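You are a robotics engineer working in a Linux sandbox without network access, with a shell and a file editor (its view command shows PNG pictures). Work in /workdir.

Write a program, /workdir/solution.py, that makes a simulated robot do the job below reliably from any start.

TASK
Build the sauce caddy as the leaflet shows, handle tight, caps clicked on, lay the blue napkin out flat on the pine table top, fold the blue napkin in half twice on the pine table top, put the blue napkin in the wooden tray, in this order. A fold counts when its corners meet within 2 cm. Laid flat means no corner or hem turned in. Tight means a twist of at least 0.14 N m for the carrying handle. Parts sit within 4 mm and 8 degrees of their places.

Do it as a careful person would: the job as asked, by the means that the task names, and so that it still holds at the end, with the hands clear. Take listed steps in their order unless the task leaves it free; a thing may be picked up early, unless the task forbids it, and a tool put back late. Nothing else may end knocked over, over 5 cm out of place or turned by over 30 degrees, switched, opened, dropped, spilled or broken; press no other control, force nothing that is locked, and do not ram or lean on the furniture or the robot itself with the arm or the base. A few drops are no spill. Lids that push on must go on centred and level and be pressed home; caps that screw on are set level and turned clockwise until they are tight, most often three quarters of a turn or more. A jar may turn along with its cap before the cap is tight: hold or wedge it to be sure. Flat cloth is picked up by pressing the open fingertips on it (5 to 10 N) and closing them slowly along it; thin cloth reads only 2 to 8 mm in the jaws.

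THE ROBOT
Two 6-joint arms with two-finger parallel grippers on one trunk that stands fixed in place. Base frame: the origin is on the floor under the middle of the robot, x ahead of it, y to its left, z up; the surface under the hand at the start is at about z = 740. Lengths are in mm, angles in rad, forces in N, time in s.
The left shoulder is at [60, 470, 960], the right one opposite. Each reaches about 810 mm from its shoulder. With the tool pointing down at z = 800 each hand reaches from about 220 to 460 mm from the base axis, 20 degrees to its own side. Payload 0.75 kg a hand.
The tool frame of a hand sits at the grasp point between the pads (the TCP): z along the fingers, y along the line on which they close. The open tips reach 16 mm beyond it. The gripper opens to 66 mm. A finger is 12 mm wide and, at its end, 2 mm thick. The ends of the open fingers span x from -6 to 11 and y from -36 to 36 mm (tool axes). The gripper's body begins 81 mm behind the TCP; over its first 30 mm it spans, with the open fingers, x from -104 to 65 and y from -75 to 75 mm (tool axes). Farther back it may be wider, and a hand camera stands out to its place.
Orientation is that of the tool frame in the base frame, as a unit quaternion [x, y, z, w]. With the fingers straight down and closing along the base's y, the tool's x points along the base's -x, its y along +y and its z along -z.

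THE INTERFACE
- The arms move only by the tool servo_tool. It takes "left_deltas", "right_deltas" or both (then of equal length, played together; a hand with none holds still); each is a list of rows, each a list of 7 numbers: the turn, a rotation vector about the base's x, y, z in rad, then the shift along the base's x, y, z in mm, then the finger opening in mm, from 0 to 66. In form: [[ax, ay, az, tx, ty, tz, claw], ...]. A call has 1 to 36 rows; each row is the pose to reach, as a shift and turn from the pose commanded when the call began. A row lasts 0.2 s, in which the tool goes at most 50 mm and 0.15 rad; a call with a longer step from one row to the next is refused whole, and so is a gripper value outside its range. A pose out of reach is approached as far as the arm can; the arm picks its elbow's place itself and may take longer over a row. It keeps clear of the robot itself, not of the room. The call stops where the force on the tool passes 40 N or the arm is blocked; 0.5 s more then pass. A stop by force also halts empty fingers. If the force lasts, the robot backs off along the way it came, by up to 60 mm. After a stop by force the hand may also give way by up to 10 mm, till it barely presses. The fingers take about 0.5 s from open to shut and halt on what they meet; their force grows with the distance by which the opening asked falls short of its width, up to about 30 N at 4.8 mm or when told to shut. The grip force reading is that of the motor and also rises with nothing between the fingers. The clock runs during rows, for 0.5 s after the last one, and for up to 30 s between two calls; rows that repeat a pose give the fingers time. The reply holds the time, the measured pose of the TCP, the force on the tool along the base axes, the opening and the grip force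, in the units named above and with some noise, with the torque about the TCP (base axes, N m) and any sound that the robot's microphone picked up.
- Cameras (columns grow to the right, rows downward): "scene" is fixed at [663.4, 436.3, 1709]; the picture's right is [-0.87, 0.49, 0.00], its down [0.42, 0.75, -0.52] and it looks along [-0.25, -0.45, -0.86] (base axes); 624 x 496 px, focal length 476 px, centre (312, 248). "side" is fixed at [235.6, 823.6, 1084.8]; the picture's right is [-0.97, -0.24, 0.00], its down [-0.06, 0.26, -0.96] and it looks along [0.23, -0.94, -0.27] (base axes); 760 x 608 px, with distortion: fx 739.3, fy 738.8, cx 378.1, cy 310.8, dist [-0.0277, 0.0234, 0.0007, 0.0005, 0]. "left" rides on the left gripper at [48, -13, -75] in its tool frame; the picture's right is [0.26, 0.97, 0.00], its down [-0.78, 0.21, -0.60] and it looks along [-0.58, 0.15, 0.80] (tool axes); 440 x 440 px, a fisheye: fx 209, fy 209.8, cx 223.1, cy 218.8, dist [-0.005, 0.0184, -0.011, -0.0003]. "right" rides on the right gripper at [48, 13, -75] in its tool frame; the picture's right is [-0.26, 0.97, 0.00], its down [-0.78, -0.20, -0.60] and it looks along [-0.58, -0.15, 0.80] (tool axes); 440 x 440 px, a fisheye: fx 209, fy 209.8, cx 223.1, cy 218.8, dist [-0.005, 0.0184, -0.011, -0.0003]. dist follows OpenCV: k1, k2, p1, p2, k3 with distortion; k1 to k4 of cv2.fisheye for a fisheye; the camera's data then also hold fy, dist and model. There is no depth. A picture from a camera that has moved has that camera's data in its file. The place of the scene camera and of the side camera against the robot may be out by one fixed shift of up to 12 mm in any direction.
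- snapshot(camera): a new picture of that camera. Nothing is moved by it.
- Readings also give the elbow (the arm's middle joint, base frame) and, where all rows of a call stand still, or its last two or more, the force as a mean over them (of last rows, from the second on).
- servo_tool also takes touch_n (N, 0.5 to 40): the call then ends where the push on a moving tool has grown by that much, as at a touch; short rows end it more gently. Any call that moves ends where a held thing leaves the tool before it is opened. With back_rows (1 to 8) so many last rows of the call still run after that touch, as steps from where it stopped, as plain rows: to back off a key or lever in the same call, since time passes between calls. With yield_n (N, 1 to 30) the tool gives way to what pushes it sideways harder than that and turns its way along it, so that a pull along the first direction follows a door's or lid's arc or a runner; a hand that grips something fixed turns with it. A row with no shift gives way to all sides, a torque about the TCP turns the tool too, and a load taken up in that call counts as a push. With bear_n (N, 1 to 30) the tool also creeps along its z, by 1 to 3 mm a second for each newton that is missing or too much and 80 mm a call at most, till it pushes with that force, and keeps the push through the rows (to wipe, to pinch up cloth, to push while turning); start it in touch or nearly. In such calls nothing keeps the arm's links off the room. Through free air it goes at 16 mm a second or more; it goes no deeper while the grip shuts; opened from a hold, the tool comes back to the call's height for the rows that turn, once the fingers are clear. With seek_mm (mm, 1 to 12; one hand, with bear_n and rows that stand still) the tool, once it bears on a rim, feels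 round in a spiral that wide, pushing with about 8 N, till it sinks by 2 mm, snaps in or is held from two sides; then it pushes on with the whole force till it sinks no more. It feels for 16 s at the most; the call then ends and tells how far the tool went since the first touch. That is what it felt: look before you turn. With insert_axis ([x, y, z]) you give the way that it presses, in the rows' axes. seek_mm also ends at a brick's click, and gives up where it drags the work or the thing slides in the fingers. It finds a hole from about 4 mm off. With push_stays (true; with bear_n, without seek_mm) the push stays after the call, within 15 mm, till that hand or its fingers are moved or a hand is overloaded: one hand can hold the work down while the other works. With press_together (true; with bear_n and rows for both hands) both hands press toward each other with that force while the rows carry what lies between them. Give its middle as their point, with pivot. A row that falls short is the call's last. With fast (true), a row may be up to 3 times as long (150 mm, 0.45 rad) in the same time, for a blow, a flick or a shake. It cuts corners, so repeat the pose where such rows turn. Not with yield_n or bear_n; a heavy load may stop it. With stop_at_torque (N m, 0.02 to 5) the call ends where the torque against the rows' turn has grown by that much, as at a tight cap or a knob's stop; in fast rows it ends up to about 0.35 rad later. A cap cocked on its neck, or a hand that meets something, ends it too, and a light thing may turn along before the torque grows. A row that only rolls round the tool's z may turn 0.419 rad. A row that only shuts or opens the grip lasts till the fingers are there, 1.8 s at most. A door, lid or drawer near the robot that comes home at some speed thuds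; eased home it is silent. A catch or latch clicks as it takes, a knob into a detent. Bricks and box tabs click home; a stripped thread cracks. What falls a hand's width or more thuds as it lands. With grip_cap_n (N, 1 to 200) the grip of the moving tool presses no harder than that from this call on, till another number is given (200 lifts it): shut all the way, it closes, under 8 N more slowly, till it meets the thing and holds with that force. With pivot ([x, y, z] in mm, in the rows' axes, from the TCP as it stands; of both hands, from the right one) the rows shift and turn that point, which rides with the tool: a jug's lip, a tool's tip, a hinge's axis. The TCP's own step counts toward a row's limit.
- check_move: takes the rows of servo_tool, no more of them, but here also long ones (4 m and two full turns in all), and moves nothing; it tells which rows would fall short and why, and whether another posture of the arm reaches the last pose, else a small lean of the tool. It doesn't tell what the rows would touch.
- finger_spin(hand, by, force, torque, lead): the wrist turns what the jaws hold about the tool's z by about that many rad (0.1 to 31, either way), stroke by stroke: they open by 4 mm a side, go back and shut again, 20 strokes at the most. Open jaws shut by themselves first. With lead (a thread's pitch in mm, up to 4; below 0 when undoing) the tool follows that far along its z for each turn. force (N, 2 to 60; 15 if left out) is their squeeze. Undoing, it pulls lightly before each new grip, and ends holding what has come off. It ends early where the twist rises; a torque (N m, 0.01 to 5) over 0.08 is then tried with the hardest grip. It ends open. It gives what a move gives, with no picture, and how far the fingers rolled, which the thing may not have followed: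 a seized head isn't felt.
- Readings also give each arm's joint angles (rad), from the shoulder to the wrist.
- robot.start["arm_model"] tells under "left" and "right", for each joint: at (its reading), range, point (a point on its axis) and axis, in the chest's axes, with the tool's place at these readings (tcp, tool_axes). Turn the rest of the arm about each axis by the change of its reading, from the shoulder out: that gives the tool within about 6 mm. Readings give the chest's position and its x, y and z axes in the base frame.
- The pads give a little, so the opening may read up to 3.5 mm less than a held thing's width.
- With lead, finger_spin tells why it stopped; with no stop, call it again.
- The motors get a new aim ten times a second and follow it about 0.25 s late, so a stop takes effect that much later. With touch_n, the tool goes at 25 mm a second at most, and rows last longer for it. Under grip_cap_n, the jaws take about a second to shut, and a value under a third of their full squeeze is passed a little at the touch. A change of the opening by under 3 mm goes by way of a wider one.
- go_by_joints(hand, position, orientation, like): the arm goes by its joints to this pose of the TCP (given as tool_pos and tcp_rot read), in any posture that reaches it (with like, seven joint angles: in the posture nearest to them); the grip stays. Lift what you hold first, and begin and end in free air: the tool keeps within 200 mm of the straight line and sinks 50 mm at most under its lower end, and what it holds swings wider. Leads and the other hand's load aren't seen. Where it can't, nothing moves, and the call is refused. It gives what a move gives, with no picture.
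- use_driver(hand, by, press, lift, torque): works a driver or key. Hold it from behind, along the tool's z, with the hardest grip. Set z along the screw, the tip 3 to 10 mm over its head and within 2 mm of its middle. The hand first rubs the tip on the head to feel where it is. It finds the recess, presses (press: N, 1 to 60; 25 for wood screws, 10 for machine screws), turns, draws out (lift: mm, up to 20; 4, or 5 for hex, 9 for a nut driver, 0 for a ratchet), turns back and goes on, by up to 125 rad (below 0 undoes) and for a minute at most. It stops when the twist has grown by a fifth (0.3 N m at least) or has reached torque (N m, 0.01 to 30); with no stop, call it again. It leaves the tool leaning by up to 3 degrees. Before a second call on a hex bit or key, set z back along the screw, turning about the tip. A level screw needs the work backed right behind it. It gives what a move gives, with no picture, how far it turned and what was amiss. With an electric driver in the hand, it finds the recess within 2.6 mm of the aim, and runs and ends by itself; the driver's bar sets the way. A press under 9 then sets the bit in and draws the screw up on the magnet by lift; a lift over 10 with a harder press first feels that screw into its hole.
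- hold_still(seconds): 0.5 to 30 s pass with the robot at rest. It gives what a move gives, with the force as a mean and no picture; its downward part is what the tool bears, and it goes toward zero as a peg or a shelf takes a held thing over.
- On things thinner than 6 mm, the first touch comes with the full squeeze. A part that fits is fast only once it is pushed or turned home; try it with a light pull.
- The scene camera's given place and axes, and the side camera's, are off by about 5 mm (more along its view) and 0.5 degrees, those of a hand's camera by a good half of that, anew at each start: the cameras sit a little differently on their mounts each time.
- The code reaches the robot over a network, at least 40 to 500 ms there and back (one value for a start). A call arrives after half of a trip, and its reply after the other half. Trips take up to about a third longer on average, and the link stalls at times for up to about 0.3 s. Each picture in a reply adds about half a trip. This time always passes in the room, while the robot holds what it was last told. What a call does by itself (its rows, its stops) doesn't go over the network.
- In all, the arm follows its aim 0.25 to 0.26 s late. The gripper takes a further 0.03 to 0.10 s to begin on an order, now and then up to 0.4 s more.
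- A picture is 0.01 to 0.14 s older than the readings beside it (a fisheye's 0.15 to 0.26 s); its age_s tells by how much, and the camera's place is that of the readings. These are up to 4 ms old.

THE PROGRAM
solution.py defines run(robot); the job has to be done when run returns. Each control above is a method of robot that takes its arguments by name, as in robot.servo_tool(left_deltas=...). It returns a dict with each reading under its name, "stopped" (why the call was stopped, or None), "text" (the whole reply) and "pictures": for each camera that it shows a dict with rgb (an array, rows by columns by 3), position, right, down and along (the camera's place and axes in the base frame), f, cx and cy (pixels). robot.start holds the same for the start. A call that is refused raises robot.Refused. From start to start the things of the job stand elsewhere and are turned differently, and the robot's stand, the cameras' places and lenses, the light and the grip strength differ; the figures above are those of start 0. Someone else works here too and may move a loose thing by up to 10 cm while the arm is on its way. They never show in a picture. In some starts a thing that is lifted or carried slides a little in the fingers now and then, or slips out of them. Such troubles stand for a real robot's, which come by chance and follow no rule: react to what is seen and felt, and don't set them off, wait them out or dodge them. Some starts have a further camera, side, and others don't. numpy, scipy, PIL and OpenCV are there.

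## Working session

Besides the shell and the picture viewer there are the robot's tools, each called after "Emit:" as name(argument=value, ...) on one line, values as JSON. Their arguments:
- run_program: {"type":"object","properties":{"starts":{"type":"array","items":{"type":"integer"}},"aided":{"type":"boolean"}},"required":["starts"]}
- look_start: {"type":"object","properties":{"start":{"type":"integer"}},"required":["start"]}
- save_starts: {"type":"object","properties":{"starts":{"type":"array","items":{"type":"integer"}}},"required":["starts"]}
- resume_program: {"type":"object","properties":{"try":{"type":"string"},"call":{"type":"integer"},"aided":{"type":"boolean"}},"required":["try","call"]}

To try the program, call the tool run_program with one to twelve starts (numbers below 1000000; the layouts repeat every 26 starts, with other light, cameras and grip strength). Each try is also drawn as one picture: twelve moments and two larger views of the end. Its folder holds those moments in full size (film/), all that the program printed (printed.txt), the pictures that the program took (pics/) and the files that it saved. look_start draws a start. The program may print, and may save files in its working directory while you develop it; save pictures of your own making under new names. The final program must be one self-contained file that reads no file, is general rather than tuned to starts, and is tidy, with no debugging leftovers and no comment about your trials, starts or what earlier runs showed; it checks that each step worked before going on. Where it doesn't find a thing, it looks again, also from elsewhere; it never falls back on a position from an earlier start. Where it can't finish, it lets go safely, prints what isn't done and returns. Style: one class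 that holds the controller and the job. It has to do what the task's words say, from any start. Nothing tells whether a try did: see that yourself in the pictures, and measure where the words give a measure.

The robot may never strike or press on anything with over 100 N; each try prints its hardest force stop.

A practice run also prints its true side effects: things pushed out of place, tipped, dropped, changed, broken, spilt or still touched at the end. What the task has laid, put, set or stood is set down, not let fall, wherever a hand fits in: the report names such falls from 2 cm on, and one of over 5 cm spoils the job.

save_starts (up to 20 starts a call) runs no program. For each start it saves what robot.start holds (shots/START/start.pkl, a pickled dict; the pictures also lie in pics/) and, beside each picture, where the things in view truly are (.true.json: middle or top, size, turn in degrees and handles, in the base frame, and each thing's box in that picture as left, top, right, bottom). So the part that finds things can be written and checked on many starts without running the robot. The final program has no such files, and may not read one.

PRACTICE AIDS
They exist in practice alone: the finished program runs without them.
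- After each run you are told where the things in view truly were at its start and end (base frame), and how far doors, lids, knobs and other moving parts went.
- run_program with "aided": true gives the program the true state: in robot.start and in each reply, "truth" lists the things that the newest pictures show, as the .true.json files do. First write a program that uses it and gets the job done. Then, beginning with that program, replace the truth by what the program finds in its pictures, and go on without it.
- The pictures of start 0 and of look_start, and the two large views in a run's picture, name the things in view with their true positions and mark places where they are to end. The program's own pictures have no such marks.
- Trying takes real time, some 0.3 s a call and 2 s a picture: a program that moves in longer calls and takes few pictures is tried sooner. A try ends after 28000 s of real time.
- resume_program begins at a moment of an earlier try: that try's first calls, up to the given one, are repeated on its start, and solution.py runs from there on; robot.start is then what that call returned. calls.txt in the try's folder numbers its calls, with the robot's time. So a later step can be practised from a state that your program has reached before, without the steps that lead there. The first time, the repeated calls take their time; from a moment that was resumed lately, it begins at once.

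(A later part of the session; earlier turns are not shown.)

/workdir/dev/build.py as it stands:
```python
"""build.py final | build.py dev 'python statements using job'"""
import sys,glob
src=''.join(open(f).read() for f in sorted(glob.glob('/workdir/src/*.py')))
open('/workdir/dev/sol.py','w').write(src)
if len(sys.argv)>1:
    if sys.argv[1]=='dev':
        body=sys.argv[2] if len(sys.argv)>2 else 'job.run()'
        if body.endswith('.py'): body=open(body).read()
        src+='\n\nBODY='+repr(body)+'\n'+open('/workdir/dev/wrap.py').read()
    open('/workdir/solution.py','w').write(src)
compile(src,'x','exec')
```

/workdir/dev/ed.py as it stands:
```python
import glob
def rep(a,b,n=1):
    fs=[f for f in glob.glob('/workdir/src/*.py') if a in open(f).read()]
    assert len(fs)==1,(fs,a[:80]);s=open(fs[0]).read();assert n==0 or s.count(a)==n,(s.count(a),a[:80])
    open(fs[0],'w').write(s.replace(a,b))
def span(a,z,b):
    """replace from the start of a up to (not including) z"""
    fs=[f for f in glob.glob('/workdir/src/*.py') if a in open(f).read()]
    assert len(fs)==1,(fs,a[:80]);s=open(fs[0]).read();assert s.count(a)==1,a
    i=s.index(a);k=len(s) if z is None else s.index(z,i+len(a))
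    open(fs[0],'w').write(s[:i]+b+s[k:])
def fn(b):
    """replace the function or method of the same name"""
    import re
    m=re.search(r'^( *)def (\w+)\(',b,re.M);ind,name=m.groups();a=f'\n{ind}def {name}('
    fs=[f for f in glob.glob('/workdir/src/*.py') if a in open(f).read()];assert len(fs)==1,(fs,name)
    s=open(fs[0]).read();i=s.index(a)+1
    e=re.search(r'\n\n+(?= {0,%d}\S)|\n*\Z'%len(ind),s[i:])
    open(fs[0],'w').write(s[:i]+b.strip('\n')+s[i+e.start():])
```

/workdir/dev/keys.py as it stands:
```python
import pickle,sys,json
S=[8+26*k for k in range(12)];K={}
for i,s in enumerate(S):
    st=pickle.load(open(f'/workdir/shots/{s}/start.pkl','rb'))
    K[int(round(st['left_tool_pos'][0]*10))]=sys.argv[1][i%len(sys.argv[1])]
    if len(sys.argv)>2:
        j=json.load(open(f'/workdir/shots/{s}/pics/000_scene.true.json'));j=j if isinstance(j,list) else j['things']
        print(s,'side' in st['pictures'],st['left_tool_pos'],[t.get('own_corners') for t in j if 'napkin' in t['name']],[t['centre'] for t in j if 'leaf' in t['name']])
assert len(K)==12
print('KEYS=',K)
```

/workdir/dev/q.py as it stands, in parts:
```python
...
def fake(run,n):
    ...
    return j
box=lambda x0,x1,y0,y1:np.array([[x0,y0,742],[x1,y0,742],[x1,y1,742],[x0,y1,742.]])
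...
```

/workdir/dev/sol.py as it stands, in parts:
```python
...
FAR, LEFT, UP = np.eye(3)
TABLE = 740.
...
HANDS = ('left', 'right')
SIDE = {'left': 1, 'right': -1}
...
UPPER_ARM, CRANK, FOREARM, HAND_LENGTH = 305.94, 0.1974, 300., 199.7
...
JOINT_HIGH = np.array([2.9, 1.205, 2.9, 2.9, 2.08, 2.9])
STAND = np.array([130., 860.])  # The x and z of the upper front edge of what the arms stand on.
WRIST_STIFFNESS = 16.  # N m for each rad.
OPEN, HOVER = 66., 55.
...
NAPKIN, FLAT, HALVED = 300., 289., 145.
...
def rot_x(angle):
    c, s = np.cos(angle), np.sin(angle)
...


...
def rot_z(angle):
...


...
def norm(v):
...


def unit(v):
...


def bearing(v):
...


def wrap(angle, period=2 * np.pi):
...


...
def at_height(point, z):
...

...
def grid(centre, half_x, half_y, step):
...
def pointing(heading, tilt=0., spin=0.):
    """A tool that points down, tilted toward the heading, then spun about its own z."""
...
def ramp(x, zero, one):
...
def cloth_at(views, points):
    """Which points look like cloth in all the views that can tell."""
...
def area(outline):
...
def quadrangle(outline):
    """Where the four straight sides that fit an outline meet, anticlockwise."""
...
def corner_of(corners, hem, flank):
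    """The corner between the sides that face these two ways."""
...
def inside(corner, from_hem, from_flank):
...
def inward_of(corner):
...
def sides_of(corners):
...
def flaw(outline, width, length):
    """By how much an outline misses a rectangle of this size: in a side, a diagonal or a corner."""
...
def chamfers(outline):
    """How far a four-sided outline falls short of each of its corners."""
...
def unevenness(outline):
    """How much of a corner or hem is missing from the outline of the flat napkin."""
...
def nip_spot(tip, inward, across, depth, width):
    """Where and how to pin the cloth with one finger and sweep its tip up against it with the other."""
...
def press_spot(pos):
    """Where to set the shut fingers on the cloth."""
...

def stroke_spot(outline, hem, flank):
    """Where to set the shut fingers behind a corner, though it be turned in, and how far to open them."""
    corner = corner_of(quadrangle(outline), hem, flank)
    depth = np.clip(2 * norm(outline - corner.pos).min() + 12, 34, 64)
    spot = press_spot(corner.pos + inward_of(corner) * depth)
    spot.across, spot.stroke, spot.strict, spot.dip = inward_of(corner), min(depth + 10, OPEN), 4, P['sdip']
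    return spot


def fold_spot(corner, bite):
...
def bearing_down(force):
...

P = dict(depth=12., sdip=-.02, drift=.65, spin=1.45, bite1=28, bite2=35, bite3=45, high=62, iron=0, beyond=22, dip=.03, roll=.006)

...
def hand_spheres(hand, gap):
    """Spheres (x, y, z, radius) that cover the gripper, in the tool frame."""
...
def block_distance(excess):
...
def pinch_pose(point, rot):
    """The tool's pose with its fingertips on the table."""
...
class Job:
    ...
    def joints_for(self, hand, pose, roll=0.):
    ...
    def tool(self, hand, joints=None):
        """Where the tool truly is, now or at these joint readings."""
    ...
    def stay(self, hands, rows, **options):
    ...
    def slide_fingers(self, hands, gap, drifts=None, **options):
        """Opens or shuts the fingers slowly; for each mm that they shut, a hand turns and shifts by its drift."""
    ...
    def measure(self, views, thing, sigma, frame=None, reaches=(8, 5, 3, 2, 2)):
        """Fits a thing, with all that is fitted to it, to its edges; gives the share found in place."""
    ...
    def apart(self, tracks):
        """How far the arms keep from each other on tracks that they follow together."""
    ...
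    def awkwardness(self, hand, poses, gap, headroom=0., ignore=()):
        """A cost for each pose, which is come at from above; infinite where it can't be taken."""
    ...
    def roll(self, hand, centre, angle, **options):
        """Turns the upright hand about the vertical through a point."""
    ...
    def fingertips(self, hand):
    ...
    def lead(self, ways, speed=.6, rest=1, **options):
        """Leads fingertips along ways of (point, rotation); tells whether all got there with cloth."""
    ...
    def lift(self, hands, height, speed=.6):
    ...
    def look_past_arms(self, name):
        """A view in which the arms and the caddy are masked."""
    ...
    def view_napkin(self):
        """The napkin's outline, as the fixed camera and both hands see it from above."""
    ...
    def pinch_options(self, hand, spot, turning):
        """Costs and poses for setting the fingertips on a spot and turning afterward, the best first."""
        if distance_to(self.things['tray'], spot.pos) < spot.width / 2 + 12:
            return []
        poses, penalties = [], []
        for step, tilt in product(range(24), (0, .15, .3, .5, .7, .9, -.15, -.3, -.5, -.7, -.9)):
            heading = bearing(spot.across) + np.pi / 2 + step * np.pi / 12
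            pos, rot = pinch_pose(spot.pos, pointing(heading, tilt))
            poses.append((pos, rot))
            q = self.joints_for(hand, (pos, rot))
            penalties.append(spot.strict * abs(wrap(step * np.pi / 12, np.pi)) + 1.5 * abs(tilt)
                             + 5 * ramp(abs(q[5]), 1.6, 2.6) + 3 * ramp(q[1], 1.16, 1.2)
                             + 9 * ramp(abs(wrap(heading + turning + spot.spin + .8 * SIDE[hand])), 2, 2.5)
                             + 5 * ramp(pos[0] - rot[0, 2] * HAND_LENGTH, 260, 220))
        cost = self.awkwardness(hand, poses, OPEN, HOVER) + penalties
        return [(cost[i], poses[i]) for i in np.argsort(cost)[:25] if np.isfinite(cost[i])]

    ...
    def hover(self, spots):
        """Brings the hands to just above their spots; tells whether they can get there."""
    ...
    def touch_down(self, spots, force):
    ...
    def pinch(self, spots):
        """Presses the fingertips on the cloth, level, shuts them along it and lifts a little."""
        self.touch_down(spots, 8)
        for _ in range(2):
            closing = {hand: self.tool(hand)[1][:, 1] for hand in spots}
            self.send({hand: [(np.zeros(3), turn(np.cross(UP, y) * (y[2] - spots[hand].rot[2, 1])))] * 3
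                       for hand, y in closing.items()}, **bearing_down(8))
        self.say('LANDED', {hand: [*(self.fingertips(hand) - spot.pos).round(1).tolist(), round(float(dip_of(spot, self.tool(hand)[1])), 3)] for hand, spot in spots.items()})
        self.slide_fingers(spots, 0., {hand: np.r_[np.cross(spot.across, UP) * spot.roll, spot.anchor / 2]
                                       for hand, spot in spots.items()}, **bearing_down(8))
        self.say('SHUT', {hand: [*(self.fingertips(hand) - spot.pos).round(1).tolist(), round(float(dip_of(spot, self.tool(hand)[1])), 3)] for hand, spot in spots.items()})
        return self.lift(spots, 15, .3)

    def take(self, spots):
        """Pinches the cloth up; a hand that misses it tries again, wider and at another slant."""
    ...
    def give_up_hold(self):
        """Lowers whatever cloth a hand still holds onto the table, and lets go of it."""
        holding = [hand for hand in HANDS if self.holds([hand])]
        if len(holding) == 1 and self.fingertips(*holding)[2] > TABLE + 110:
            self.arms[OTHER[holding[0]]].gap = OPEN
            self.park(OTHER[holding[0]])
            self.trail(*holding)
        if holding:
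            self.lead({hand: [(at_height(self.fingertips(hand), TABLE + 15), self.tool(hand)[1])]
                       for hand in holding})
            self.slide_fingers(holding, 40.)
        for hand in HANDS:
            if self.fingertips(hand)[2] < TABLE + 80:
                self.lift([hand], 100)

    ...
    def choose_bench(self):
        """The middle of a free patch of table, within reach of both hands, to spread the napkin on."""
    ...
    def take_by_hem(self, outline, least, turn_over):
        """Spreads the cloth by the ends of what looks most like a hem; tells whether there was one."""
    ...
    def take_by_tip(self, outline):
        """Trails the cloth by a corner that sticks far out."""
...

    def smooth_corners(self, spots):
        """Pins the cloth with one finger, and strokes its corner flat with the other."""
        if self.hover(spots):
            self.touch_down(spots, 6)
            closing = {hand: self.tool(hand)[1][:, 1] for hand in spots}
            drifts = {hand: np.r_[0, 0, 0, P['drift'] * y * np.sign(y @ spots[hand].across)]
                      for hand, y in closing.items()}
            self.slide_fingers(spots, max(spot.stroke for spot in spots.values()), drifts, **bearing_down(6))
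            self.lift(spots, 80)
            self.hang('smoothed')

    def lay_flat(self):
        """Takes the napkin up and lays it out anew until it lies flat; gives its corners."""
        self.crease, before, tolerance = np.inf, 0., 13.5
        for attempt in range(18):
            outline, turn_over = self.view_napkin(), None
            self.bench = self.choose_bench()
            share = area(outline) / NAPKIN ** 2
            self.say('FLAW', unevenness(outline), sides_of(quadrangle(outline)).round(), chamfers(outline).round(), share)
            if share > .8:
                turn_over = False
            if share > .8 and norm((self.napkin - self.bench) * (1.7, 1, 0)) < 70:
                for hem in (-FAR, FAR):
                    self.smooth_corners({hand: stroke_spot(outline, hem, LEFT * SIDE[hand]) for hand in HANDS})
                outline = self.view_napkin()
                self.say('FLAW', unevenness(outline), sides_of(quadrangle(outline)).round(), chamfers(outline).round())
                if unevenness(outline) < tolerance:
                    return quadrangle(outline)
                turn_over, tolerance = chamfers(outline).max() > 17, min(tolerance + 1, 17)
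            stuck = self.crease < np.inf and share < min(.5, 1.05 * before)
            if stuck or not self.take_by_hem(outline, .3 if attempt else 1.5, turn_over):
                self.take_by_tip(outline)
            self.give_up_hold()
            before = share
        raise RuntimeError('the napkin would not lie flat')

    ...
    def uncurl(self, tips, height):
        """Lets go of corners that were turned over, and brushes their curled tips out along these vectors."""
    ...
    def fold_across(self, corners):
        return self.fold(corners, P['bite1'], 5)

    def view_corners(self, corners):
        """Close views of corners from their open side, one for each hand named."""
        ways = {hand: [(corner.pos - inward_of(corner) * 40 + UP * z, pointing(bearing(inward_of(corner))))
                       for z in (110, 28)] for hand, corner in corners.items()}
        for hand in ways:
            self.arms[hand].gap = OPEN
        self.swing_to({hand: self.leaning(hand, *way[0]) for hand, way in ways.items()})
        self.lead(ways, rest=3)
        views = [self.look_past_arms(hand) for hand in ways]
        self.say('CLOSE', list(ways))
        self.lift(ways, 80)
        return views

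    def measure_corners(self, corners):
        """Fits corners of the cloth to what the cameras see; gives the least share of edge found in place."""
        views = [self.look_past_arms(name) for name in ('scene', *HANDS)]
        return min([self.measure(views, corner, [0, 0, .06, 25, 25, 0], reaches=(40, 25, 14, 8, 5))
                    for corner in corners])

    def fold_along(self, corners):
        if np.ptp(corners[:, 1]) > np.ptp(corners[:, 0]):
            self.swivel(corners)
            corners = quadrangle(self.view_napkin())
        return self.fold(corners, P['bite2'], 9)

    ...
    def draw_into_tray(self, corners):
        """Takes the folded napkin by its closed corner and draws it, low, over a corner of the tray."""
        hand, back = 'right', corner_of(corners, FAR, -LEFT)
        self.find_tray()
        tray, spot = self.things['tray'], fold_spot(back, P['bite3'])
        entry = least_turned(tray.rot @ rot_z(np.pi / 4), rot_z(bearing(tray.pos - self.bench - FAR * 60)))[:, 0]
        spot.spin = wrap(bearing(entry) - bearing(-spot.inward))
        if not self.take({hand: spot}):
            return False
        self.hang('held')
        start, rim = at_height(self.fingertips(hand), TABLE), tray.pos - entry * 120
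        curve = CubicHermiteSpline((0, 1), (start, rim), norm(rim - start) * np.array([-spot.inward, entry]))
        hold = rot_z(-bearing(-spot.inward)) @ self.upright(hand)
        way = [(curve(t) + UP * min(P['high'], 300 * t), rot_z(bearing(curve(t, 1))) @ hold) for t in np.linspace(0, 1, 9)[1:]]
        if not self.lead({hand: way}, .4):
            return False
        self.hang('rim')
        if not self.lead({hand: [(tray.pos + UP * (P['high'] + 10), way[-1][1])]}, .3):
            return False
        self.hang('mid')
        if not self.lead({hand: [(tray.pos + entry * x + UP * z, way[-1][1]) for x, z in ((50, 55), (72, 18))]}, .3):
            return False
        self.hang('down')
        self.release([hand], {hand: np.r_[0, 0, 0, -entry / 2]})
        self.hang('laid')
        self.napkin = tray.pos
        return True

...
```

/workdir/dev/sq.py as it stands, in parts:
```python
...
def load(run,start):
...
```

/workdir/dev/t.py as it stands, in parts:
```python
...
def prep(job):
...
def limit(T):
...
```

```bash
cd /workdir/dev; python3 up2.py 89 | grep across | cut -c1-120; python3 - <<'E'
import pickle,numpy as np
from sol import *
B,G=pickle.load(open('bd.pkl','rb'))
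def near(r):
    S=hand_spheres(r[2],30);c=S[:,:3]@np.array(r[4]).T+r[3]
    d=block_distance(c[:,::2]-STAND)-S[:,3];i=d.argmin();return d[i],c[i],S[i]
o=[]
for r in B:
    d,c,s=near(r);o.append((round(d),r[0][-12:],r[2][0],c.round().tolist(),s.round().tolist()))
seen=set()
for x in sorted(o):
    if (x[1],x[0]//4) not in seen:print(x)
    seen.add((x[1],x[0]//4))
g=sorted((round(near(r)[0]),near(r)[1].round().tolist(),near(r)[2].round().tolist()) for r in G);print(len(g));print(*g[:60:4],sep='\n')
E
```

```text
89_start8 fold_across 1.0 [[20, 19, 8, 5, 0, 0, 0, 0], [11, 8, 6, 5, 0, 0, 0, 0]]
89_start34 fold_across 14.0 [[22, 4, 0, 0, 0, 0, 0, 0], [2, 4, 0, 0, 0, 0, 0, 0]]
89_start86 fold_across 1.0 [[13, 0, 0, 0, 0, 0, 0, 0], [10, 11, 0, 0, 0, 0, 0, 0]]
89_start112 fold_across -0.0 [[18, 0, 0, 0, 0, 0, 0, 0], [18, 0, 0, 0, 0, 0, 0, 0]]
89_start138 fold_across 8.0 [[38, 19, 8, 4, 0, 0, 0, 0], [9, 0, 0, 0, 0, 0, 0, 0]]
89_start190 fold_across 2.0 [[8, 0, 0, 0, 0, 0, 0, 0], [8, 0, 0, 0, 0, 0, 0, 0]]
89_start216 fold_across 10.0 [[14, 13, 0, 0, 0, 0, 0, 0], [10, 12, 0, 0, 0, 0, 0, 0]]
(11, '089_start294', 'l', [157.0, -82.0, 867.0], [53.0, -13.0, -84.0, 17.0])
(12, '089_start294', 'l', [159.0, -85.0, 859.0], [53.0, -13.0, -84.0, 17.0])
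(15, '058_start242', 'l', [179.0, 150.0, 895.0], [0.0, 0.0, -200.0, 45.0])
(16, '089_start242', 'r', [163.0, 93.0, 857.0], [53.0, 13.0, -84.0, 17.0])
(19, '089_start294', 'l', [166.0, -149.0, 872.0], [0.0, -62.0, -90.0, 19.0])
(20, '089_start242', 'r', [167.0, 87.0, 842.0], [53.0, 13.0, -84.0, 17.0])
(20, '089_start294', 'l', [167.0, -93.0, 850.0], [53.0, -13.0, -84.0, 17.0])
(23, '058_start34', 'l', [172.0, 119.0, 854.0], [0.0, -62.0, -90.0, 19.0])
(24, '058_start34', 'l', [173.0, 119.0, 854.0], [0.0, -62.0, -90.0, 19.0])
(24, '089_start242', 'r', [171.0, 77.0, 842.0], [53.0, 13.0, -84.0, 17.0])
(26, '063_start216', 'r', [175.0, -214.0, 859.0], [0.0, 62.0, -90.0, 19.0])
(28, '063_start216', 'l', [177.0, 65.0, 856.0], [0.0, -62.0, -90.0, 19.0])
(32, '058_start34', 'l', [181.0, 122.0, 852.0], [0.0, -62.0, -90.0, 19.0])
(33, '058_start216', 'r', [182.0, 73.0, 848.0], [0.0, 62.0, -90.0, 19.0])
(33, '063_start216', 'l', [182.0, 70.0, 853.0], [0.0, -62.0, -90.0, 19.0])
(33, '088_start112', 'l', [175.0, 94.0, 881.0], [53.0, -13.0, -84.0, 17.0])
(33, '089_start34', 'l', [181.0, 57.0, 893.0], [-97.0, 0.0, -116.0, 28.0])
(35, '079_start86', 'l', [184.0, 89.0, 855.0], [0.0, -62.0, -90.0, 19.0])
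(35, '088_start138', 'l', [180.0, 83.0, 874.0], [53.0, -13.0, -84.0, 17.0])
(36, '058_start112', 'r', [185.0, -83.0, 854.0], [0.0, 62.0, -90.0, 19.0])
(36, '079_start86', 'l', [185.0, 89.0, 855.0], [0.0, -62.0, -90.0, 19.0])
(36, '089_start112', 'l', [181.0, 79.0, 874.0], [53.0, -13.0, -84.0, 17.0])
(37, '056_start190', 'l', [203.0, -86.0, 889.0], [0.0, 0.0, -150.0, 42.0])
(37, '056_start294', 'l', [186.0, -173.0, 854.0], [0.0, -62.0, -90.0, 19.0])
(37, '058_start34', 'l', [186.0, 122.0, 847.0], [0.0, -62.0, -90.0, 19.0])
(37, '063_start216', 'r', [186.0, -215.0, 831.0], [0.0, 62.0, -90.0, 19.0])
(38, '053_start138', 'l', [187.0, -169.0, 855.0], [0.0, -62.0, -90.0, 19.0])
(39, '058_start216', 'r', [188.0, 68.0, 843.0], [0.0, 62.0, -90.0, 19.0])
(39, '080_start294', 'r', [188.0, -129.0, 853.0], [0.0, 62.0, -90.0, 19.0])
(39, '080_start34', 'l', [188.0, 83.0, 857.0], [0.0, -62.0, -90.0, 19.0])
(39, '089_start216', 'l', [183.0, 169.0, 878.0], [53.0, -13.0, -84.0, 17.0])
(40, '058_start216', 'r', [189.0, 68.0, 843.0], [0.0, 62.0, -90.0, 19.0])
(40, '058_start34', 'l', [189.0, 116.0, 845.0], [0.0, -62.0, -90.0, 19.0])
(40, '063_start216', 'l', [189.0, 27.0, 845.0], [0.0, -62.0, -90.0, 19.0])
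(40, '088_start8', 'l', [183.0, 115.0, 882.0], [53.0, -13.0, -84.0, 17.0])
(40, '089_start34', 'l', [184.0, 30.0, 885.0], [0.0, -62.0, -90.0, 19.0])
(40, '089_start86', 'l', [176.0, 81.0, 893.0], [53.0, -13.0, -84.0, 17.0])
(41, '080_start242', 'r', [190.0, -122.0, 849.0], [0.0, 62.0, -90.0, 19.0])
(41, '089_start8', 'l', [180.0, 43.0, 876.0], [12.0, -29.0, -29.0, 11.0])
(42, '056_start268', 'l', [191.0, -172.0, 833.0], [0.0, -62.0, -90.0, 19.0])
(42, '061_start216', 'l', [200.0, -9.0, 864.0], [-97.0, 0.0, -116.0, 28.0])
(42, '088_start216', 'l', [185.0, 105.0, 880.0], [53.0, -13.0, -84.0, 17.0])
(42, '089_start138', 'l', [185.0, 173.0, 882.0], [53.0, -13.0, -84.0, 17.0])
(43, '056_start294', 'l', [192.0, -159.0, 835.0], [0.0, -62.0, -90.0, 19.0])
(43, '058_start268', 'l', [192.0, 31.0, 845.0], [0.0, -62.0, -90.0, 19.0])
(44, '058_start216', 'l', [193.0, 30.0, 849.0], [0.0, -62.0, -90.0, 19.0])
(44, '058_start268', 'l', [193.0, 31.0, 845.0], [0.0, -62.0, -90.0, 19.0])
(44, '089_start8', 'r', [188.0, -150.0, 885.0], [0.0, 62.0, -90.0, 19.0])
(44, '089_start86', 'l', [184.0, 187.0, 888.0], [53.0, -13.0, -84.0, 17.0])
(45, '089_start190', 'l', [190.0, 160.0, 877.0], [53.0, -13.0, -84.0, 17.0])
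(45, '089_start34', 'r', [186.0, -200.0, 873.0], [16.0, 32.0, -48.0, 13.0])
1479
(11, [180.0, 148.0, 884.0], [0.0, 0.0, -200.0, 45.0])
(13, [159.0, -82.0, 868.0], [53.0, -13.0, -84.0, 17.0])
(14, [161.0, 83.0, 838.0], [53.0, 13.0, -84.0, 17.0])
(16, [163.0, 88.0, 859.0], [53.0, 13.0, -84.0, 17.0])
(16, [163.0, 94.0, 838.0], [53.0, 13.0, -84.0, 17.0])
(17, [164.0, -160.0, 872.0], [0.0, -62.0, -90.0, 19.0])
(20, [167.0, -93.0, 850.0], [53.0, -13.0, -84.0, 17.0])
(22, [177.0, -94.0, 876.0], [-97.0, 0.0, -116.0, 28.0])
(23, [170.0, 75.0, 860.0], [53.0, 13.0, -84.0, 17.0])
(25, [173.0, 119.0, 872.0], [0.0, -62.0, -90.0, 19.0])
(26, [175.0, -213.0, 850.0], [0.0, 62.0, -90.0, 19.0])
(27, [176.0, 66.0, 854.0], [0.0, -62.0, -90.0, 19.0])
(28, [176.0, -207.0, 869.0], [0.0, 62.0, -90.0, 19.0])
(28, [177.0, 66.0, 855.0], [0.0, -62.0, -90.0, 19.0])
(29, [174.0, 115.0, 880.0], [0.0, -62.0, -90.0, 19.0])
```

```bash
cd /workdir/dev; cp -r ../src src_bak17; cat > e.py <<'E'
from ed import *
rep("STAND = np.array([130., 860.])  # The x and z of the upper front edge of what the arms stand on.",
    "STAND = np.array([162., 860.])  # The x and z of the upper front edge of the robot's body, with its margin.")
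rep("""wrap(heading + turning + spot.spin + .8 * SIDE[hand])), 2, 2.5)
                             + 5 * ramp(pos[0] - rot[0, 2] * HAND_LENGTH, 260, 220))""","""wrap(heading + turning + spot.spin + .8 * SIDE[hand])), 2, 2.5))""")
fn('''
def stroke_spot(outline, hem, flank):
    """Where to set the shut fingers behind a corner, though it be turned in, and how far to open them."""
    corner = corner_of(quadrangle(outline), hem, flank)
    depth = np.clip(2 * norm(outline - corner.pos).min() + 12, 34, 64)
    spot = press_spot(corner.pos + inward_of(corner) * depth)
    spot.across, spot.stroke, spot.strict, spot.dip = inward_of(corner), min(depth + 10, OPEN), 4, -.0007 * depth
    return spot
''')
fn('''
def fold_spot(corner, bite, dip):
    """The nip that takes all layers of a corner, this far along its diagonal, to turn it over."""
    spot = nip_spot(corner.pos, inward_of(corner), inward_of(corner), (bite - 5) / 2, bite + 5.)
    spot.dip, spot.roll, spot.spin = dip, .001, -corner.side * P['spin']
    return spot
''')
rep("fold_spot(back, P['bite3'])","fold_spot(back, P['bite3'], .03)")
rep("sdip=-.02,","dip2=.04,")
span("    def smooth_corners(","    def lay_flat(",'''    def smooth_hem(self, outline, hem):
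        """Pins the cloth with one finger of each hand, strokes a corner flat with the other, and pulls it into place."""
        spots = {hand: stroke_spot(outline, hem, LEFT * SIDE[hand]) for hand in HANDS}
        if not self.hover(spots):
            return
        self.touch_down(spots, 6)
        closing = {hand: self.tool(hand)[1][:, 1] for hand in HANDS}
        drifts = {hand: np.r_[0, 0, 0, P['drift'] * y * np.sign(y @ spots[hand].across)]
                  for hand, y in closing.items()}
        self.slide_fingers(HANDS, max(spot.stroke for spot in spots.values()), drifts, **bearing_down(6))
        pull = (self.bench - self.napkin) @ hem
        if pull > 18:
            self.say('PULL', pull)
            self.lead({hand: [(self.fingertips(hand) + hem * (pull - 8), self.tool(hand)[1])] for hand in HANDS},
                      .3, **bearing_down(4))
        self.lift(HANDS, 80)

    def smooth(self, outline):
        """Smooths the near hem and the far one, until the napkin lies on the bench; gives its outline then."""
        hem = FAR if self.napkin[0] < self.bench[0] - 15 else -FAR
        for count in range(4):
            self.smooth_hem(outline, hem)
            outline, hem = self.view_napkin(), -hem
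            if area(outline) < .75 * NAPKIN ** 2 or count and abs(self.napkin[0] - self.bench[0]) < 25:
                break
        return outline

''')
fn('''
    def lay_flat(self):
        """Takes the napkin up and lays it out anew until it lies flat; gives its corners."""
        self.crease, before, tolerance = np.inf, 0., 13.5
        for attempt in range(18):
            outline, turn_over = self.view_napkin(), None
            self.bench = self.choose_bench()
            share = area(outline) / NAPKIN ** 2
            self.say('FLAW', unevenness(outline), sides_of(quadrangle(outline)).round(), chamfers(outline).round(), share)
            if share > .77:
                turn_over = False
            if share > .77 and norm(self.napkin - self.bench) < 70:
                outline = self.smooth(outline)
                self.say('FLAW', unevenness(outline), sides_of(quadrangle(outline)).round(), chamfers(outline).round())
                if unevenness(outline) < tolerance and abs(self.napkin[0] - self.bench[0]) < 30:
                    return quadrangle(outline)
                turn_over, tolerance = chamfers(outline).max() > 17, min(tolerance + 1.5, 17)
            stuck = self.crease < np.inf and share < min(.5, 1.05 * before)
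            if stuck or not self.take_by_hem(outline, .3 if attempt else 1.5, turn_over):
                self.take_by_tip(outline)
            self.give_up_hold()
            before = share
        raise RuntimeError('the napkin would not lie flat')
''')
fn('''
    def fold(self, corners, bite, dip, thickness):
        """Takes the far corners up and turns them over onto the near ones."""
        def ways(*stations):
            ends = {hand: inside(targets[hand], inset, inset) for hand, inset in insets.items()}
            chord = ends['left'] - ends['right']
            excess = unit(chord) * max(norm(chord) - span, 0)
            ends = {hand: end - excess * (SIDE[hand] - (span < HALVED)) / 2 for hand, end in ends.items()}
            return {hand: [(at_height(start + (ends[hand] - start) * share, TABLE + z),
                            rot_x(-SIDE[hand] * .25 * ramp(span, 200, 120) * ramp(z, -5, 50))
                            @ rot_z(spots[hand].spin * min(1, 1.2 * share)) @ spots[hand].rot)
                           for share, z in stations] for hand, start in starts.items()}

        spots = {hand: fold_spot(corner_of(corners, FAR, LEFT * SIDE[hand]), bite, dip) for hand in HANDS}
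        targets = {hand: corner_of(corners, -FAR, LEFT * SIDE[hand]) for hand in HANDS}
        if not self.take(spots):
            return False
        self.hang('held')
        starts = {hand: self.fingertips(hand) for hand in HANDS}
        insets = {hand: .62 * (spot.width - 5) for hand, spot in spots.items()}
        width = max(norm(spots['left'].tip - spots['right'].tip), norm(targets['left'].pos - targets['right'].pos) - 4)
        span = width - sum(insets.values())
        if not self.lead(ways((.08, 50), (.25, 95), (.5, 118)), .4, rest=2):
            return False
        self.hang('up')
        views = self.measure_corners(targets.values())
        behind = at_height((self.fingertips('left') + self.fingertips('right')) / 2 + FAR * 78, TABLE + 10)
        if span < HALVED and cloth_at(views[1:], grid(behind, 20, 80, 4)).sum() > 8:
            self.say('LOST')
            self.slide_fingers(['right'], 30.)
            return False
        if not self.lead(ways((.66, 106), (.8, 80)), .35, rest=2):
            return False
        self.measure_corners(targets.values())
        if not (self.lead(ways((.91, 50), (.98, 24)), .35, rest=2) and self.lead(ways((1, thickness + 3)), .3)):
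            return False
        self.hang('down')
        tips = {hand: -inward_of(target) * (spots[hand].width - 5) for hand, target in targets.items()}
        if span < HALVED:
            self.stay(['right'], 6, push_stays=True, **bearing_down(4))
            self.uncurl({'left': tips.pop('left')}, thickness - 2)
        self.uncurl(tips, thickness)
        self.hang('off')
        self.napkin = corners.mean(0) - FAR * HALVED / 2
        return True
''')
fn('''
    def measure_corners(self, corners):
        """Fits corners of the cloth to what the cameras see; gives the views."""
        views = [self.look_past_arms(name) for name in ('scene', *HANDS)]
        for corner in corners:
            self.measure(views, corner, [0, 0, .06, 25, 25, 0], reaches=(40, 25, 14, 8, 5))
        return views
''')
rep("self.fold(corners, P['bite1'], 5)","self.fold(corners, P['bite1'], .025, 5)")
rep("self.fold(corners, P['bite2'], 9)","self.fold(corners, P['bite2'], P['dip2'], 9)")
rep("self.fingertips(*holding)[2] > TABLE + 110","self.fingertips(*holding)[2] > TABLE + 90")
rep("return self.lift(spots, 15, .3)","return self.lift(spots, 22, .3)")
span("    def view_corners(","    def measure_corners(","")
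E
python3 e.py; cat > body <<'E'
P.update(dict(A=dict(dip2=.04,bite2=35),B=dict(dip2=.06,bite2=29))[key])
prep(job);limit(470)
try:c=job.lay_flat();del job.view_napkin
except KeyError:
    del job.view_napkin;o=job.view_napkin();c=quadrangle(o);job.say('TIMEOUT',unevenness(o))
    if unevenness(o)>30:raise
def do(step,c):
    job.say('STEP',step.__name__,key);r=step(c);job.give_up_hold();o=job.view_napkin();c=quadrangle(o)
    job.say('FLAW',flaw(o,146,290 if step==job.fold_across else 146),sides_of(c).round());return r,c
r,c=do(job.fold_across,c)
if not r:r,c=do(job.fold_across,c)
r,c=do(job.fold_along,c)
if r and job.reading['t']<560:job.say('STEP tray');r=job.draw_into_tray(c);job.give_up_hold()
E
(python3 keys.py AB; cat x2.py body) > t.py; python3 build.py dev t.py; cat q2.py | head -50; cat traced.txt
```

```text
from q import *
j=fake('079_start8',168);print(j.fold_across(box(275,565,-165,125)))
j=fake('079_start8',220);j.swivel(box(275,420,-165,125));j=fake('079_start8',233);print(j.fold_along(box(275,565,-92,52)))
for p in ((380,-355),(613,-305),(500,-500),(377,-480)):
    j=fake('079_start8',262);j.things['tray'].pos=np.array([*p,740.]);print(j.draw_into_tray(box(275,420,-92,52)))
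j=fake('079_start8',220);j.look_past_arms=lambda h:j.hang('close');c=box(275,420,-165,125);j.view_corners({h:corner_of(c,-FAR,LEFT*SIDE[h]) for h in HANDS})
j=fake('079_start8',220);j.look_past_arms=lambda h:j.hang('close');c=box(275,420,-92,52);j.view_corners({'left':corner_of(c,-FAR,LEFT)})
route way_up examine pick set_down look_at fit lower locate seated pinch spread trail hover fold take_by_tip give_up_hold make_room free_hands swivel take
 smooth_corners
```

```bash
cd /workdir/dev; sed -i 's/smooth_corners/smooth_hem/' traced.txt; cat q.py; grep -n "push_stays" ../src/*.py; cat > q2.py <<'E'
from q import *
import sol
sol.cloth_at=lambda *a:np.zeros(1)
def F(n):
    j=fake('079_start8',n);j.measure_corners=lambda c:[0,0,0];return j
for x in(275,235):
    j=F(168);print(j.fold_across(box(x,x+290,-165,125)))
    j=F(233);print(j.fold_along(box(x,x+290,-92,52)))
j=F(168);c=box(240,530,-165,125);o=np.vstack([np.linspace(a,b,290) for a,b in zip(c,np.roll(c,-1,0))]);j.napkin=o.mean(0)
for h in(FAR,-FAR):j.smooth_hem(o,h);j.hang('sm')
E
python3 q2.py | cut -c1-200
```

```text
from replay import *
# dry run of the new steps with a kinematic fake robot
class Fake:
    class Refused(Exception):pass
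    def __init__(s,j):s.j=j;s.n=0;s.pic={}
    def servo_tool(s,**k):
        r={'text':'','stopped':None,'t':s.j.reading['t']+1};s.n+=1
        for h in HANDS:
            if h+'_deltas' in k:
                row=np.array(k[h+'_deltas'][-1]);p,R=s.j.read_pose(h);p=p+row[3:6];R=turn(row[:3])@R
                if k.get('insert_axis')==[0,0,-1]:p[2]-=s.j.fingertips(h)[2]+row[5]-741
                q=inverse(h,p,R,s.j.joints(h)[3])
                if not within_limits(q):print('LIMIT',h,q.round(2),p.round())
                r.update({h+'_tool_pos':p,h+'_tcp_rot':Rotation.from_matrix(R).as_quat(),h+'_finger_gap':max(row[6],2.),h+'_joint angles':[q[0],q[1],0,*q[2:]],h+'_moment':[0,0,0]})
        return r
def fake(run,n):
    j=at(run,n);j.robot=Fake(j);j.logfile='/dev/null';j.aim=lambda s:True;j.measure_corners=lambda c:1.;j.find_tray=lambda:0
    j.hang=lambda t:print(t,j.fingertips('left').round(),j.fingertips('right').round(),j.tool('left')[1][:,2].round(2),j.tool('right')[1][:,2].round(2),'apart',j.apart({h:[j.joints(h)] for h in HANDS}).round(),'clear',[j.clearance(h,[j.joints(h)],5.).round() for h in HANDS])
    return j
box=lambda x0,x1,y0,y1:np.array([[x0,y0,742],[x1,y0,742],[x1,y1,742],[x0,y1,742.]])
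if __name__=='__main__':
    j=fake('079_start8',168);print(j.fold_across(box(275,565,-165,125)))
    j=fake('079_start8',220);j.swivel(box(300,445,-220,70));j=fake('079_start8',233);print(j.fold_along(box(275,565,-92,52)))
    for p in ((380,-355),(613,-305),(500,-500),(377,-480)):
        j=fake('079_start8',262);j.things['tray'].pos=np.array([*p,740.]);print(j.carry_to_tray(box(345,480,-85,60)))
../src/85_napkin.py:389:            self.stay(['right'], 6, push_stays=True, **bearing_down(4))
held [543. 102. 780.] [ 551. -141.  780.] [ 0.18 -0.25 -0.95] [ 0.09  0.16 -0.98] apart 107.0 clear [array([69.]), array([69.])]
up [413. 107. 850.] [ 415. -148.  846.] [-0.04 -0.27 -0.96] [-0.02  0.12 -0.99] apart 56.0 clear [array([126.]), array([125.])]
down [292. 108. 748.] [ 296. -144.  758.] [-0.2  -0.22 -0.96] [-0.1   0.12 -0.99] apart 87.0 clear [array([37.]), array([47.])]
open [292. 108. 748.] [ 296. -144.  758.] [-0.2  -0.22 -0.96] [-0.1   0.12 -0.99] apart 87.0 clear [array([37.]), array([47.])]
wiped [260. 140. 754.] [ 260. -180.  743.] [-0.19 -0.23 -0.95] [-0.1   0.12 -0.99] apart 158.0 clear [array([43.]), array([29.])]
off [262. 138. 858.] [ 262. -177.  846.] [-0.18 -0.24 -0.95] [-0.09  0.13 -0.99] apart 156.0 clear [array([87.]), array([79.])]
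True
held [538.  24. 763.] [540. -63. 763.] [ 0.3  -0.4  -0.87] [ 0.3   0.4  -0.87] apart 17.0 clear [array([46.]), array([46.])]
up [415.  30. 851.] [416. -70. 851.] [-0.06 -0.66 -0.75] [-0.06  0.66 -0.75] apart 69.0 clear [array([128.]), array([128.])]
down [297.  30. 752.] [297. -70. 752.] [-0.32 -0.42 -0.85] [-0.32  0.42 -0.85] apart 22.0 clear [array([35.]), array([35.])]
open [297.  30. 752.] [297. -70. 741.] [-0.32 -0.42 -0.85] [-0.32  0.42 -0.85] apart 23.0 clear [array([35.]), array([23.])]
wiped [257.  69. 754.] [297. -70. 741.] [-0.32 -0.44 -0.84] [-0.32  0.42 -0.85] apart 71.0 clear [array([36.]), array([23.])]
open [257.  70. 855.] [297. -70. 741.] [-0.31 -0.44 -0.84] [-0.32  0.42 -0.85] apart 73.0 clear [array([87.]), array([23.])]
wiped [257.  70. 855.] [ 258. -108.  755.] [-0.31 -0.44 -0.84] [-0.31  0.43 -0.84] apart 124.0 clear [array([87.]), array([38.])]
off [257.  70. 855.] [ 257. -110.  855.] [-0.31 -0.44 -0.84] [-0.31  0.43 -0.85] apart 107.0 clear [array([87.]), array([87.])]
True
held [505. 102. 770.] [ 513. -140.  784.] [ 0.08 -0.16 -0.98] [-0.01  0.06 -1.  ] apart 75.0 clear [array([59.]), array([74.])]
up [371. 110. 847.] [ 377. -147.  847.] [-0.02 -0.12 -0.99] [-0.   -0.03 -1.  ] apart 14.0 clear [array([115.]), array([126.])]
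down [252. 108. 748.] [ 253. -148.  748.] [-0.11 -0.1  -0.99] [-0.02 -0.02 -1.  ] apart 55.0 clear [array([27.]), array([9.])]
open [252. 108. 748.] [ 253. -148.  748.] [-0.11 -0.1  -0.99] [-0.02 -0.02 -1.  ] apart 55.0 clear [array([27.]), array([9.])]
wiped [220. 139. 754.] [ 219. -180.  752.] [-0.1  -0.12 -0.99] [-0.01  0.   -1.  ] apart 123.0 clear [array([-2.]), array([-12.])]
off [223. 136. 858.] [ 221. -177.  855.] [-0.09 -0.13 -0.99] [-0.    0.01 -1.  ] apart 120.0 clear [array([50.]), array([44.])]
True
held [498.  24. 763.] [500. -63. 763.] [ 0.3  -0.4  -0.87] [ 0.3   0.4  -0.87] apart 18.0 clear [array([46.]), array([45.])]
up [375.  30. 852.] [376. -70. 851.] [-0.06 -0.66 -0.75] [-0.06  0.66 -0.75] apart 70.0 clear [array([125.]), array([128.])]
down [257.  30. 752.] [257. -70. 752.] [-0.32 -0.42 -0.85] [-0.32  0.42 -0.85] apart 22.0 clear [array([35.]), array([35.])]
open [257.  30. 752.] [257. -70. 741.] [-0.32 -0.42 -0.85] [-0.32  0.42 -0.85] apart 23.0 clear [array([35.]), array([23.])]
wiped [217.  69. 754.] [257. -70. 741.] [-0.32 -0.44 -0.84] [-0.32  0.42 -0.85] apart 71.0 clear [array([19.]), array([23.])]
open [217.  70. 855.] [257. -70. 741.] [-0.31 -0.44 -0.84] [-0.32  0.42 -0.85] apart 73.0 clear [array([47.]), array([23.])]
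wiped [217.  70. 855.] [ 218. -108.  755.] [-0.31 -0.44 -0.84] [-0.31  0.43 -0.84] apart 124.0 clear [array([47.]), array([20.])]
off [217.  70. 855.] [ 217. -110.  855.] [-0.31 -0.44 -0.84] [-0.31  0.43 -0.84] apart 106.0 clear [array([47.]), array([48.])]
True
sm [559. 119. 839.] [ 558. -158.  839.] [ 0.16 -0.12 -0.98] [ 0.09  0.02 -1.  ] apart 100.0 clear [array([110.]), array([113.])]
sm [247. 113. 821.] [ 250. -154.  821.] [-0.1  -0.11 -0.99] [-0.1   0.11 -0.99] apart 167.0 clear [array([61.]), array([63.])]
```

```bash
cd /workdir/dev; cat > q3.py <<'E'
from q import *
j=fake('079_start8',233);c=box(275,565,-92,52)
S={h:fold_spot(corner_of(c,FAR,LEFT*SIDE[h]),35,.04) for h in HANDS}
def pose(h,step,tilt):return pinch_pose(S[h].pos,pointing(bearing(S[h].across)-SIDE[h]*(np.pi/2+step*np.pi/12),tilt))
for sl in (0,1,2):
  for sr in (0,1,2,3,4,5,6):
    print(sl,sr,[[int(j.apart({'left':[j.joints_for('left',pose('left',sl,tl))],'right':[j.joints_for('right',pose('right',sr,tr))]})) for tr in(.5,.7,.8,.9)] for tl in(0,.15,.3)],j.awkwardness('right',[pose('right',sr,t) for t in(.5,.7,.8,.9)],OPEN,HOVER).round(1))
print(j.awkwardness('left',[pose('left',0,t) for t in(0,.15,.3,.5)],OPEN,HOVER).round(1))
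for x in (540,565,590):
  for y in (52,100,140):
    c=box(x-290,x,y-145,y);S={h:fold_spot(corner_of(c,FAR,LEFT*SIDE[h]),35,.04) for h in HANDS}
    print(x,y,j.awkwardness('left',[pose('left',0,t) for t in(0,.15,.3,.5)],OPEN,HOVER).round(1),j.awkwardness('right',[pose('right',0,t) for t in(.3,.5,.7,.8,.9)],OPEN,HOVER).round(1))
E
python3 q3.py
```

```text
0 0 [[70, 71, 73, 72], [69, 69, 71, 74], [67, 67, 69, 71]] [inf inf inf inf]
0 1 [[54, 51, 51, 44], [52, 49, 50, 52], [50, 47, 47, 49]] [inf inf inf inf]
0 2 [[40, 36, 32, 22], [38, 34, 34, 32], [36, 31, 31, 34]] [inf inf inf inf]
0 3 [[30, 26, 18, 7], [28, 24, 24, 13], [26, 21, 22, 23]] [inf inf inf inf]
0 4 [[24, 21, 10, 2], [22, 20, 13, 3], [19, 16, 20, 8]] [inf inf inf inf]
0 5 [[20, 15, 8, 3], [18, 19, 8, 0], [16, 16, 12, 1]] [inf inf inf inf]
0 6 [[19, 5, 0, -3], [17, 14, 5, 0], [15, 17, 8, -1]] [inf inf inf inf]
1 0 [[71, 72, 73, 73], [64, 65, 67, 70], [58, 59, 60, 63]] [inf inf inf inf]
1 1 [[54, 52, 51, 50], [47, 44, 45, 47], [41, 37, 37, 40]] [inf inf inf inf]
1 2 [[41, 36, 35, 33], [33, 28, 29, 30], [26, 20, 20, 23]] [inf inf inf inf]
1 3 [[31, 27, 25, 16], [23, 18, 20, 19], [15, 9, 11, 15]] [inf inf inf inf]
1 4 [[24, 23, 16, 6], [16, 14, 15, 8], [8, 4, 8, 11]] [inf inf inf inf]
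1 5 [[21, 21, 11, 3], [12, 13, 12, 1], [4, 4, 9, 4]] [inf inf inf inf]
1 6 [[20, 17, 9, 3], [11, 14, 8, -1], [2, 5, 10, 0]] [inf inf inf inf]
2 0 [[71, 72, 72, 67], [60, 61, 63, 66], [51, 51, 53, 56]] [inf inf inf inf]
2 1 [[55, 52, 52, 51], [43, 40, 41, 43], [33, 29, 29, 31]] [inf inf inf inf]
2 2 [[42, 37, 35, 34], [29, 23, 24, 26], [17, 11, 11, 13]] [inf inf inf inf]
2 3 [[32, 27, 26, 25], [18, 13, 15, 15], [5, 0, 0, 5]] [inf inf inf inf]
2 4 [[25, 23, 23, 17], [10, 8, 11, 13], [-2, -6, -2, 2]] [inf inf inf inf]
2 5 [[22, 22, 20, 11], [7, 8, 11, 9], [-6, -7, 0, 4]] [inf inf inf inf]
2 6 [[13, 7, 8, 9], [5, 9, 7, 4], [-8, -6, 2, 5]] [inf inf inf inf]
[inf inf inf inf]
540 52 [inf inf inf inf] [inf inf inf inf inf]
540 100 [inf inf inf inf] [inf inf inf inf inf]
540 140 [inf inf inf inf] [inf inf inf inf inf]
565 52 [inf inf inf inf] [inf inf inf inf inf]
565 100 [inf inf inf inf] [inf inf inf inf inf]
565 140 [inf inf inf inf] [inf inf inf inf inf]
590 52 [inf inf inf inf] [inf inf inf inf inf]
590 100 [inf inf inf inf] [inf inf inf inf inf]
590 140 [inf inf inf inf] [inf inf inf inf inf]
```

```bash
cd /workdir/dev; sed -i 's/-SIDE\[h\]\*(np.pi\/2+step/+SIDE[h]*(np.pi\/2+step/; s/for sl in (0,1,2)/for sl in (0,1)/; s/for sr in (0,1,2,3,4,5,6)/for sr in (-3,-2,-1,0,1,2,3)/' q3.py; python3 q3.py
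```

```text
0 -3 [[21, 50, 64, 79], [15, 43, 58, 73], [14, 43, 58, 73]] [0.6 0.6 0.8 1.6]
0 -2 [[19, 50, 65, 80], [12, 44, 60, 75], [11, 44, 60, 76]] [0.3 0.6 0.9 1.7]
0 -1 [[19, 50, 65, 80], [11, 44, 60, 75], [11, 44, 60, 68]] [0.2 0.7 1.2 2. ]
0 0 [[22, 50, 64, 76], [13, 44, 59, 62], [13, 44, 53, 56]] [0.2 1.  2.2 1.9]
0 1 [[26, 49, 59, 61], [17, 41, 45, 48], [16, 35, 40, 43]] [0.2 1.1 2.2 1.8]
0 2 [[27, 33, 37, 42], [17, 24, 30, 33], [13, 22, 25, 28]] [0.2 0.7 1.3 1.9]
0 3 [[12, 16, 17, 20], [4, 6, 9, 15], [1, 2, 6, 13]] [0.3 0.6 0.9 1.8]
1 -3 [[44, 74, 88, 102], [35, 64, 78, 86], [29, 58, 73, 77]] [0.6 0.6 0.8 1.6]
1 -2 [[42, 74, 90, 95], [32, 64, 78, 78], [26, 58, 69, 69]] [0.3 0.6 0.9 1.7]
1 -1 [[42, 74, 81, 84], [32, 63, 67, 70], [25, 56, 60, 61]] [0.2 0.7 1.2 2. ]
1 0 [[44, 64, 67, 71], [33, 50, 54, 58], [27, 43, 47, 52]] [0.2 1.  2.2 1.9]
1 1 [[35, 47, 54, 57], [24, 37, 41, 45], [18, 30, 35, 38]] [0.2 1.1 2.2 1.8]
1 2 [[17, 25, 31, 38], [5, 17, 24, 29], [-1, 11, 19, 24]] [0.2 0.7 1.3 1.9]
1 3 [[8, 6, 10, 15], [-6, -3, 3, 11], [-14, -8, -1, 7]] [0.3 0.6 0.9 1.8]
[inf inf inf 0.2]
540 52 [inf inf 0.5 0.1] [0.1 0.2 1.3 1.8 1.7]
540 100 [inf 0.5 0.1 0.2] [0.9 0.1 0.9 1.9 2. ]
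540 140 [1.  0.1 0.1 0.5] [inf 0.4 0.7 1.4 2.3]
565 52 [inf inf inf 0.2] [0.3 0.2 1.  2.2 1.9]
565 100 [inf inf 0.2 0.2] [inf 0.2 0.7 1.5 2.3]
565 140 [inf 0.4 0.1 0.2] [inf 1.9 0.5 1.1 2.8]
590 52 [inf inf inf 0.5] [1.9 0.2 0.8 1.7 2.1]
590 100 [inf inf 1.2 0.1] [inf 1.  0.6 1.2 2.9]
590 140 [inf 2.3 0.2 0.2] [inf inf 1.  0.9 2.2]
```

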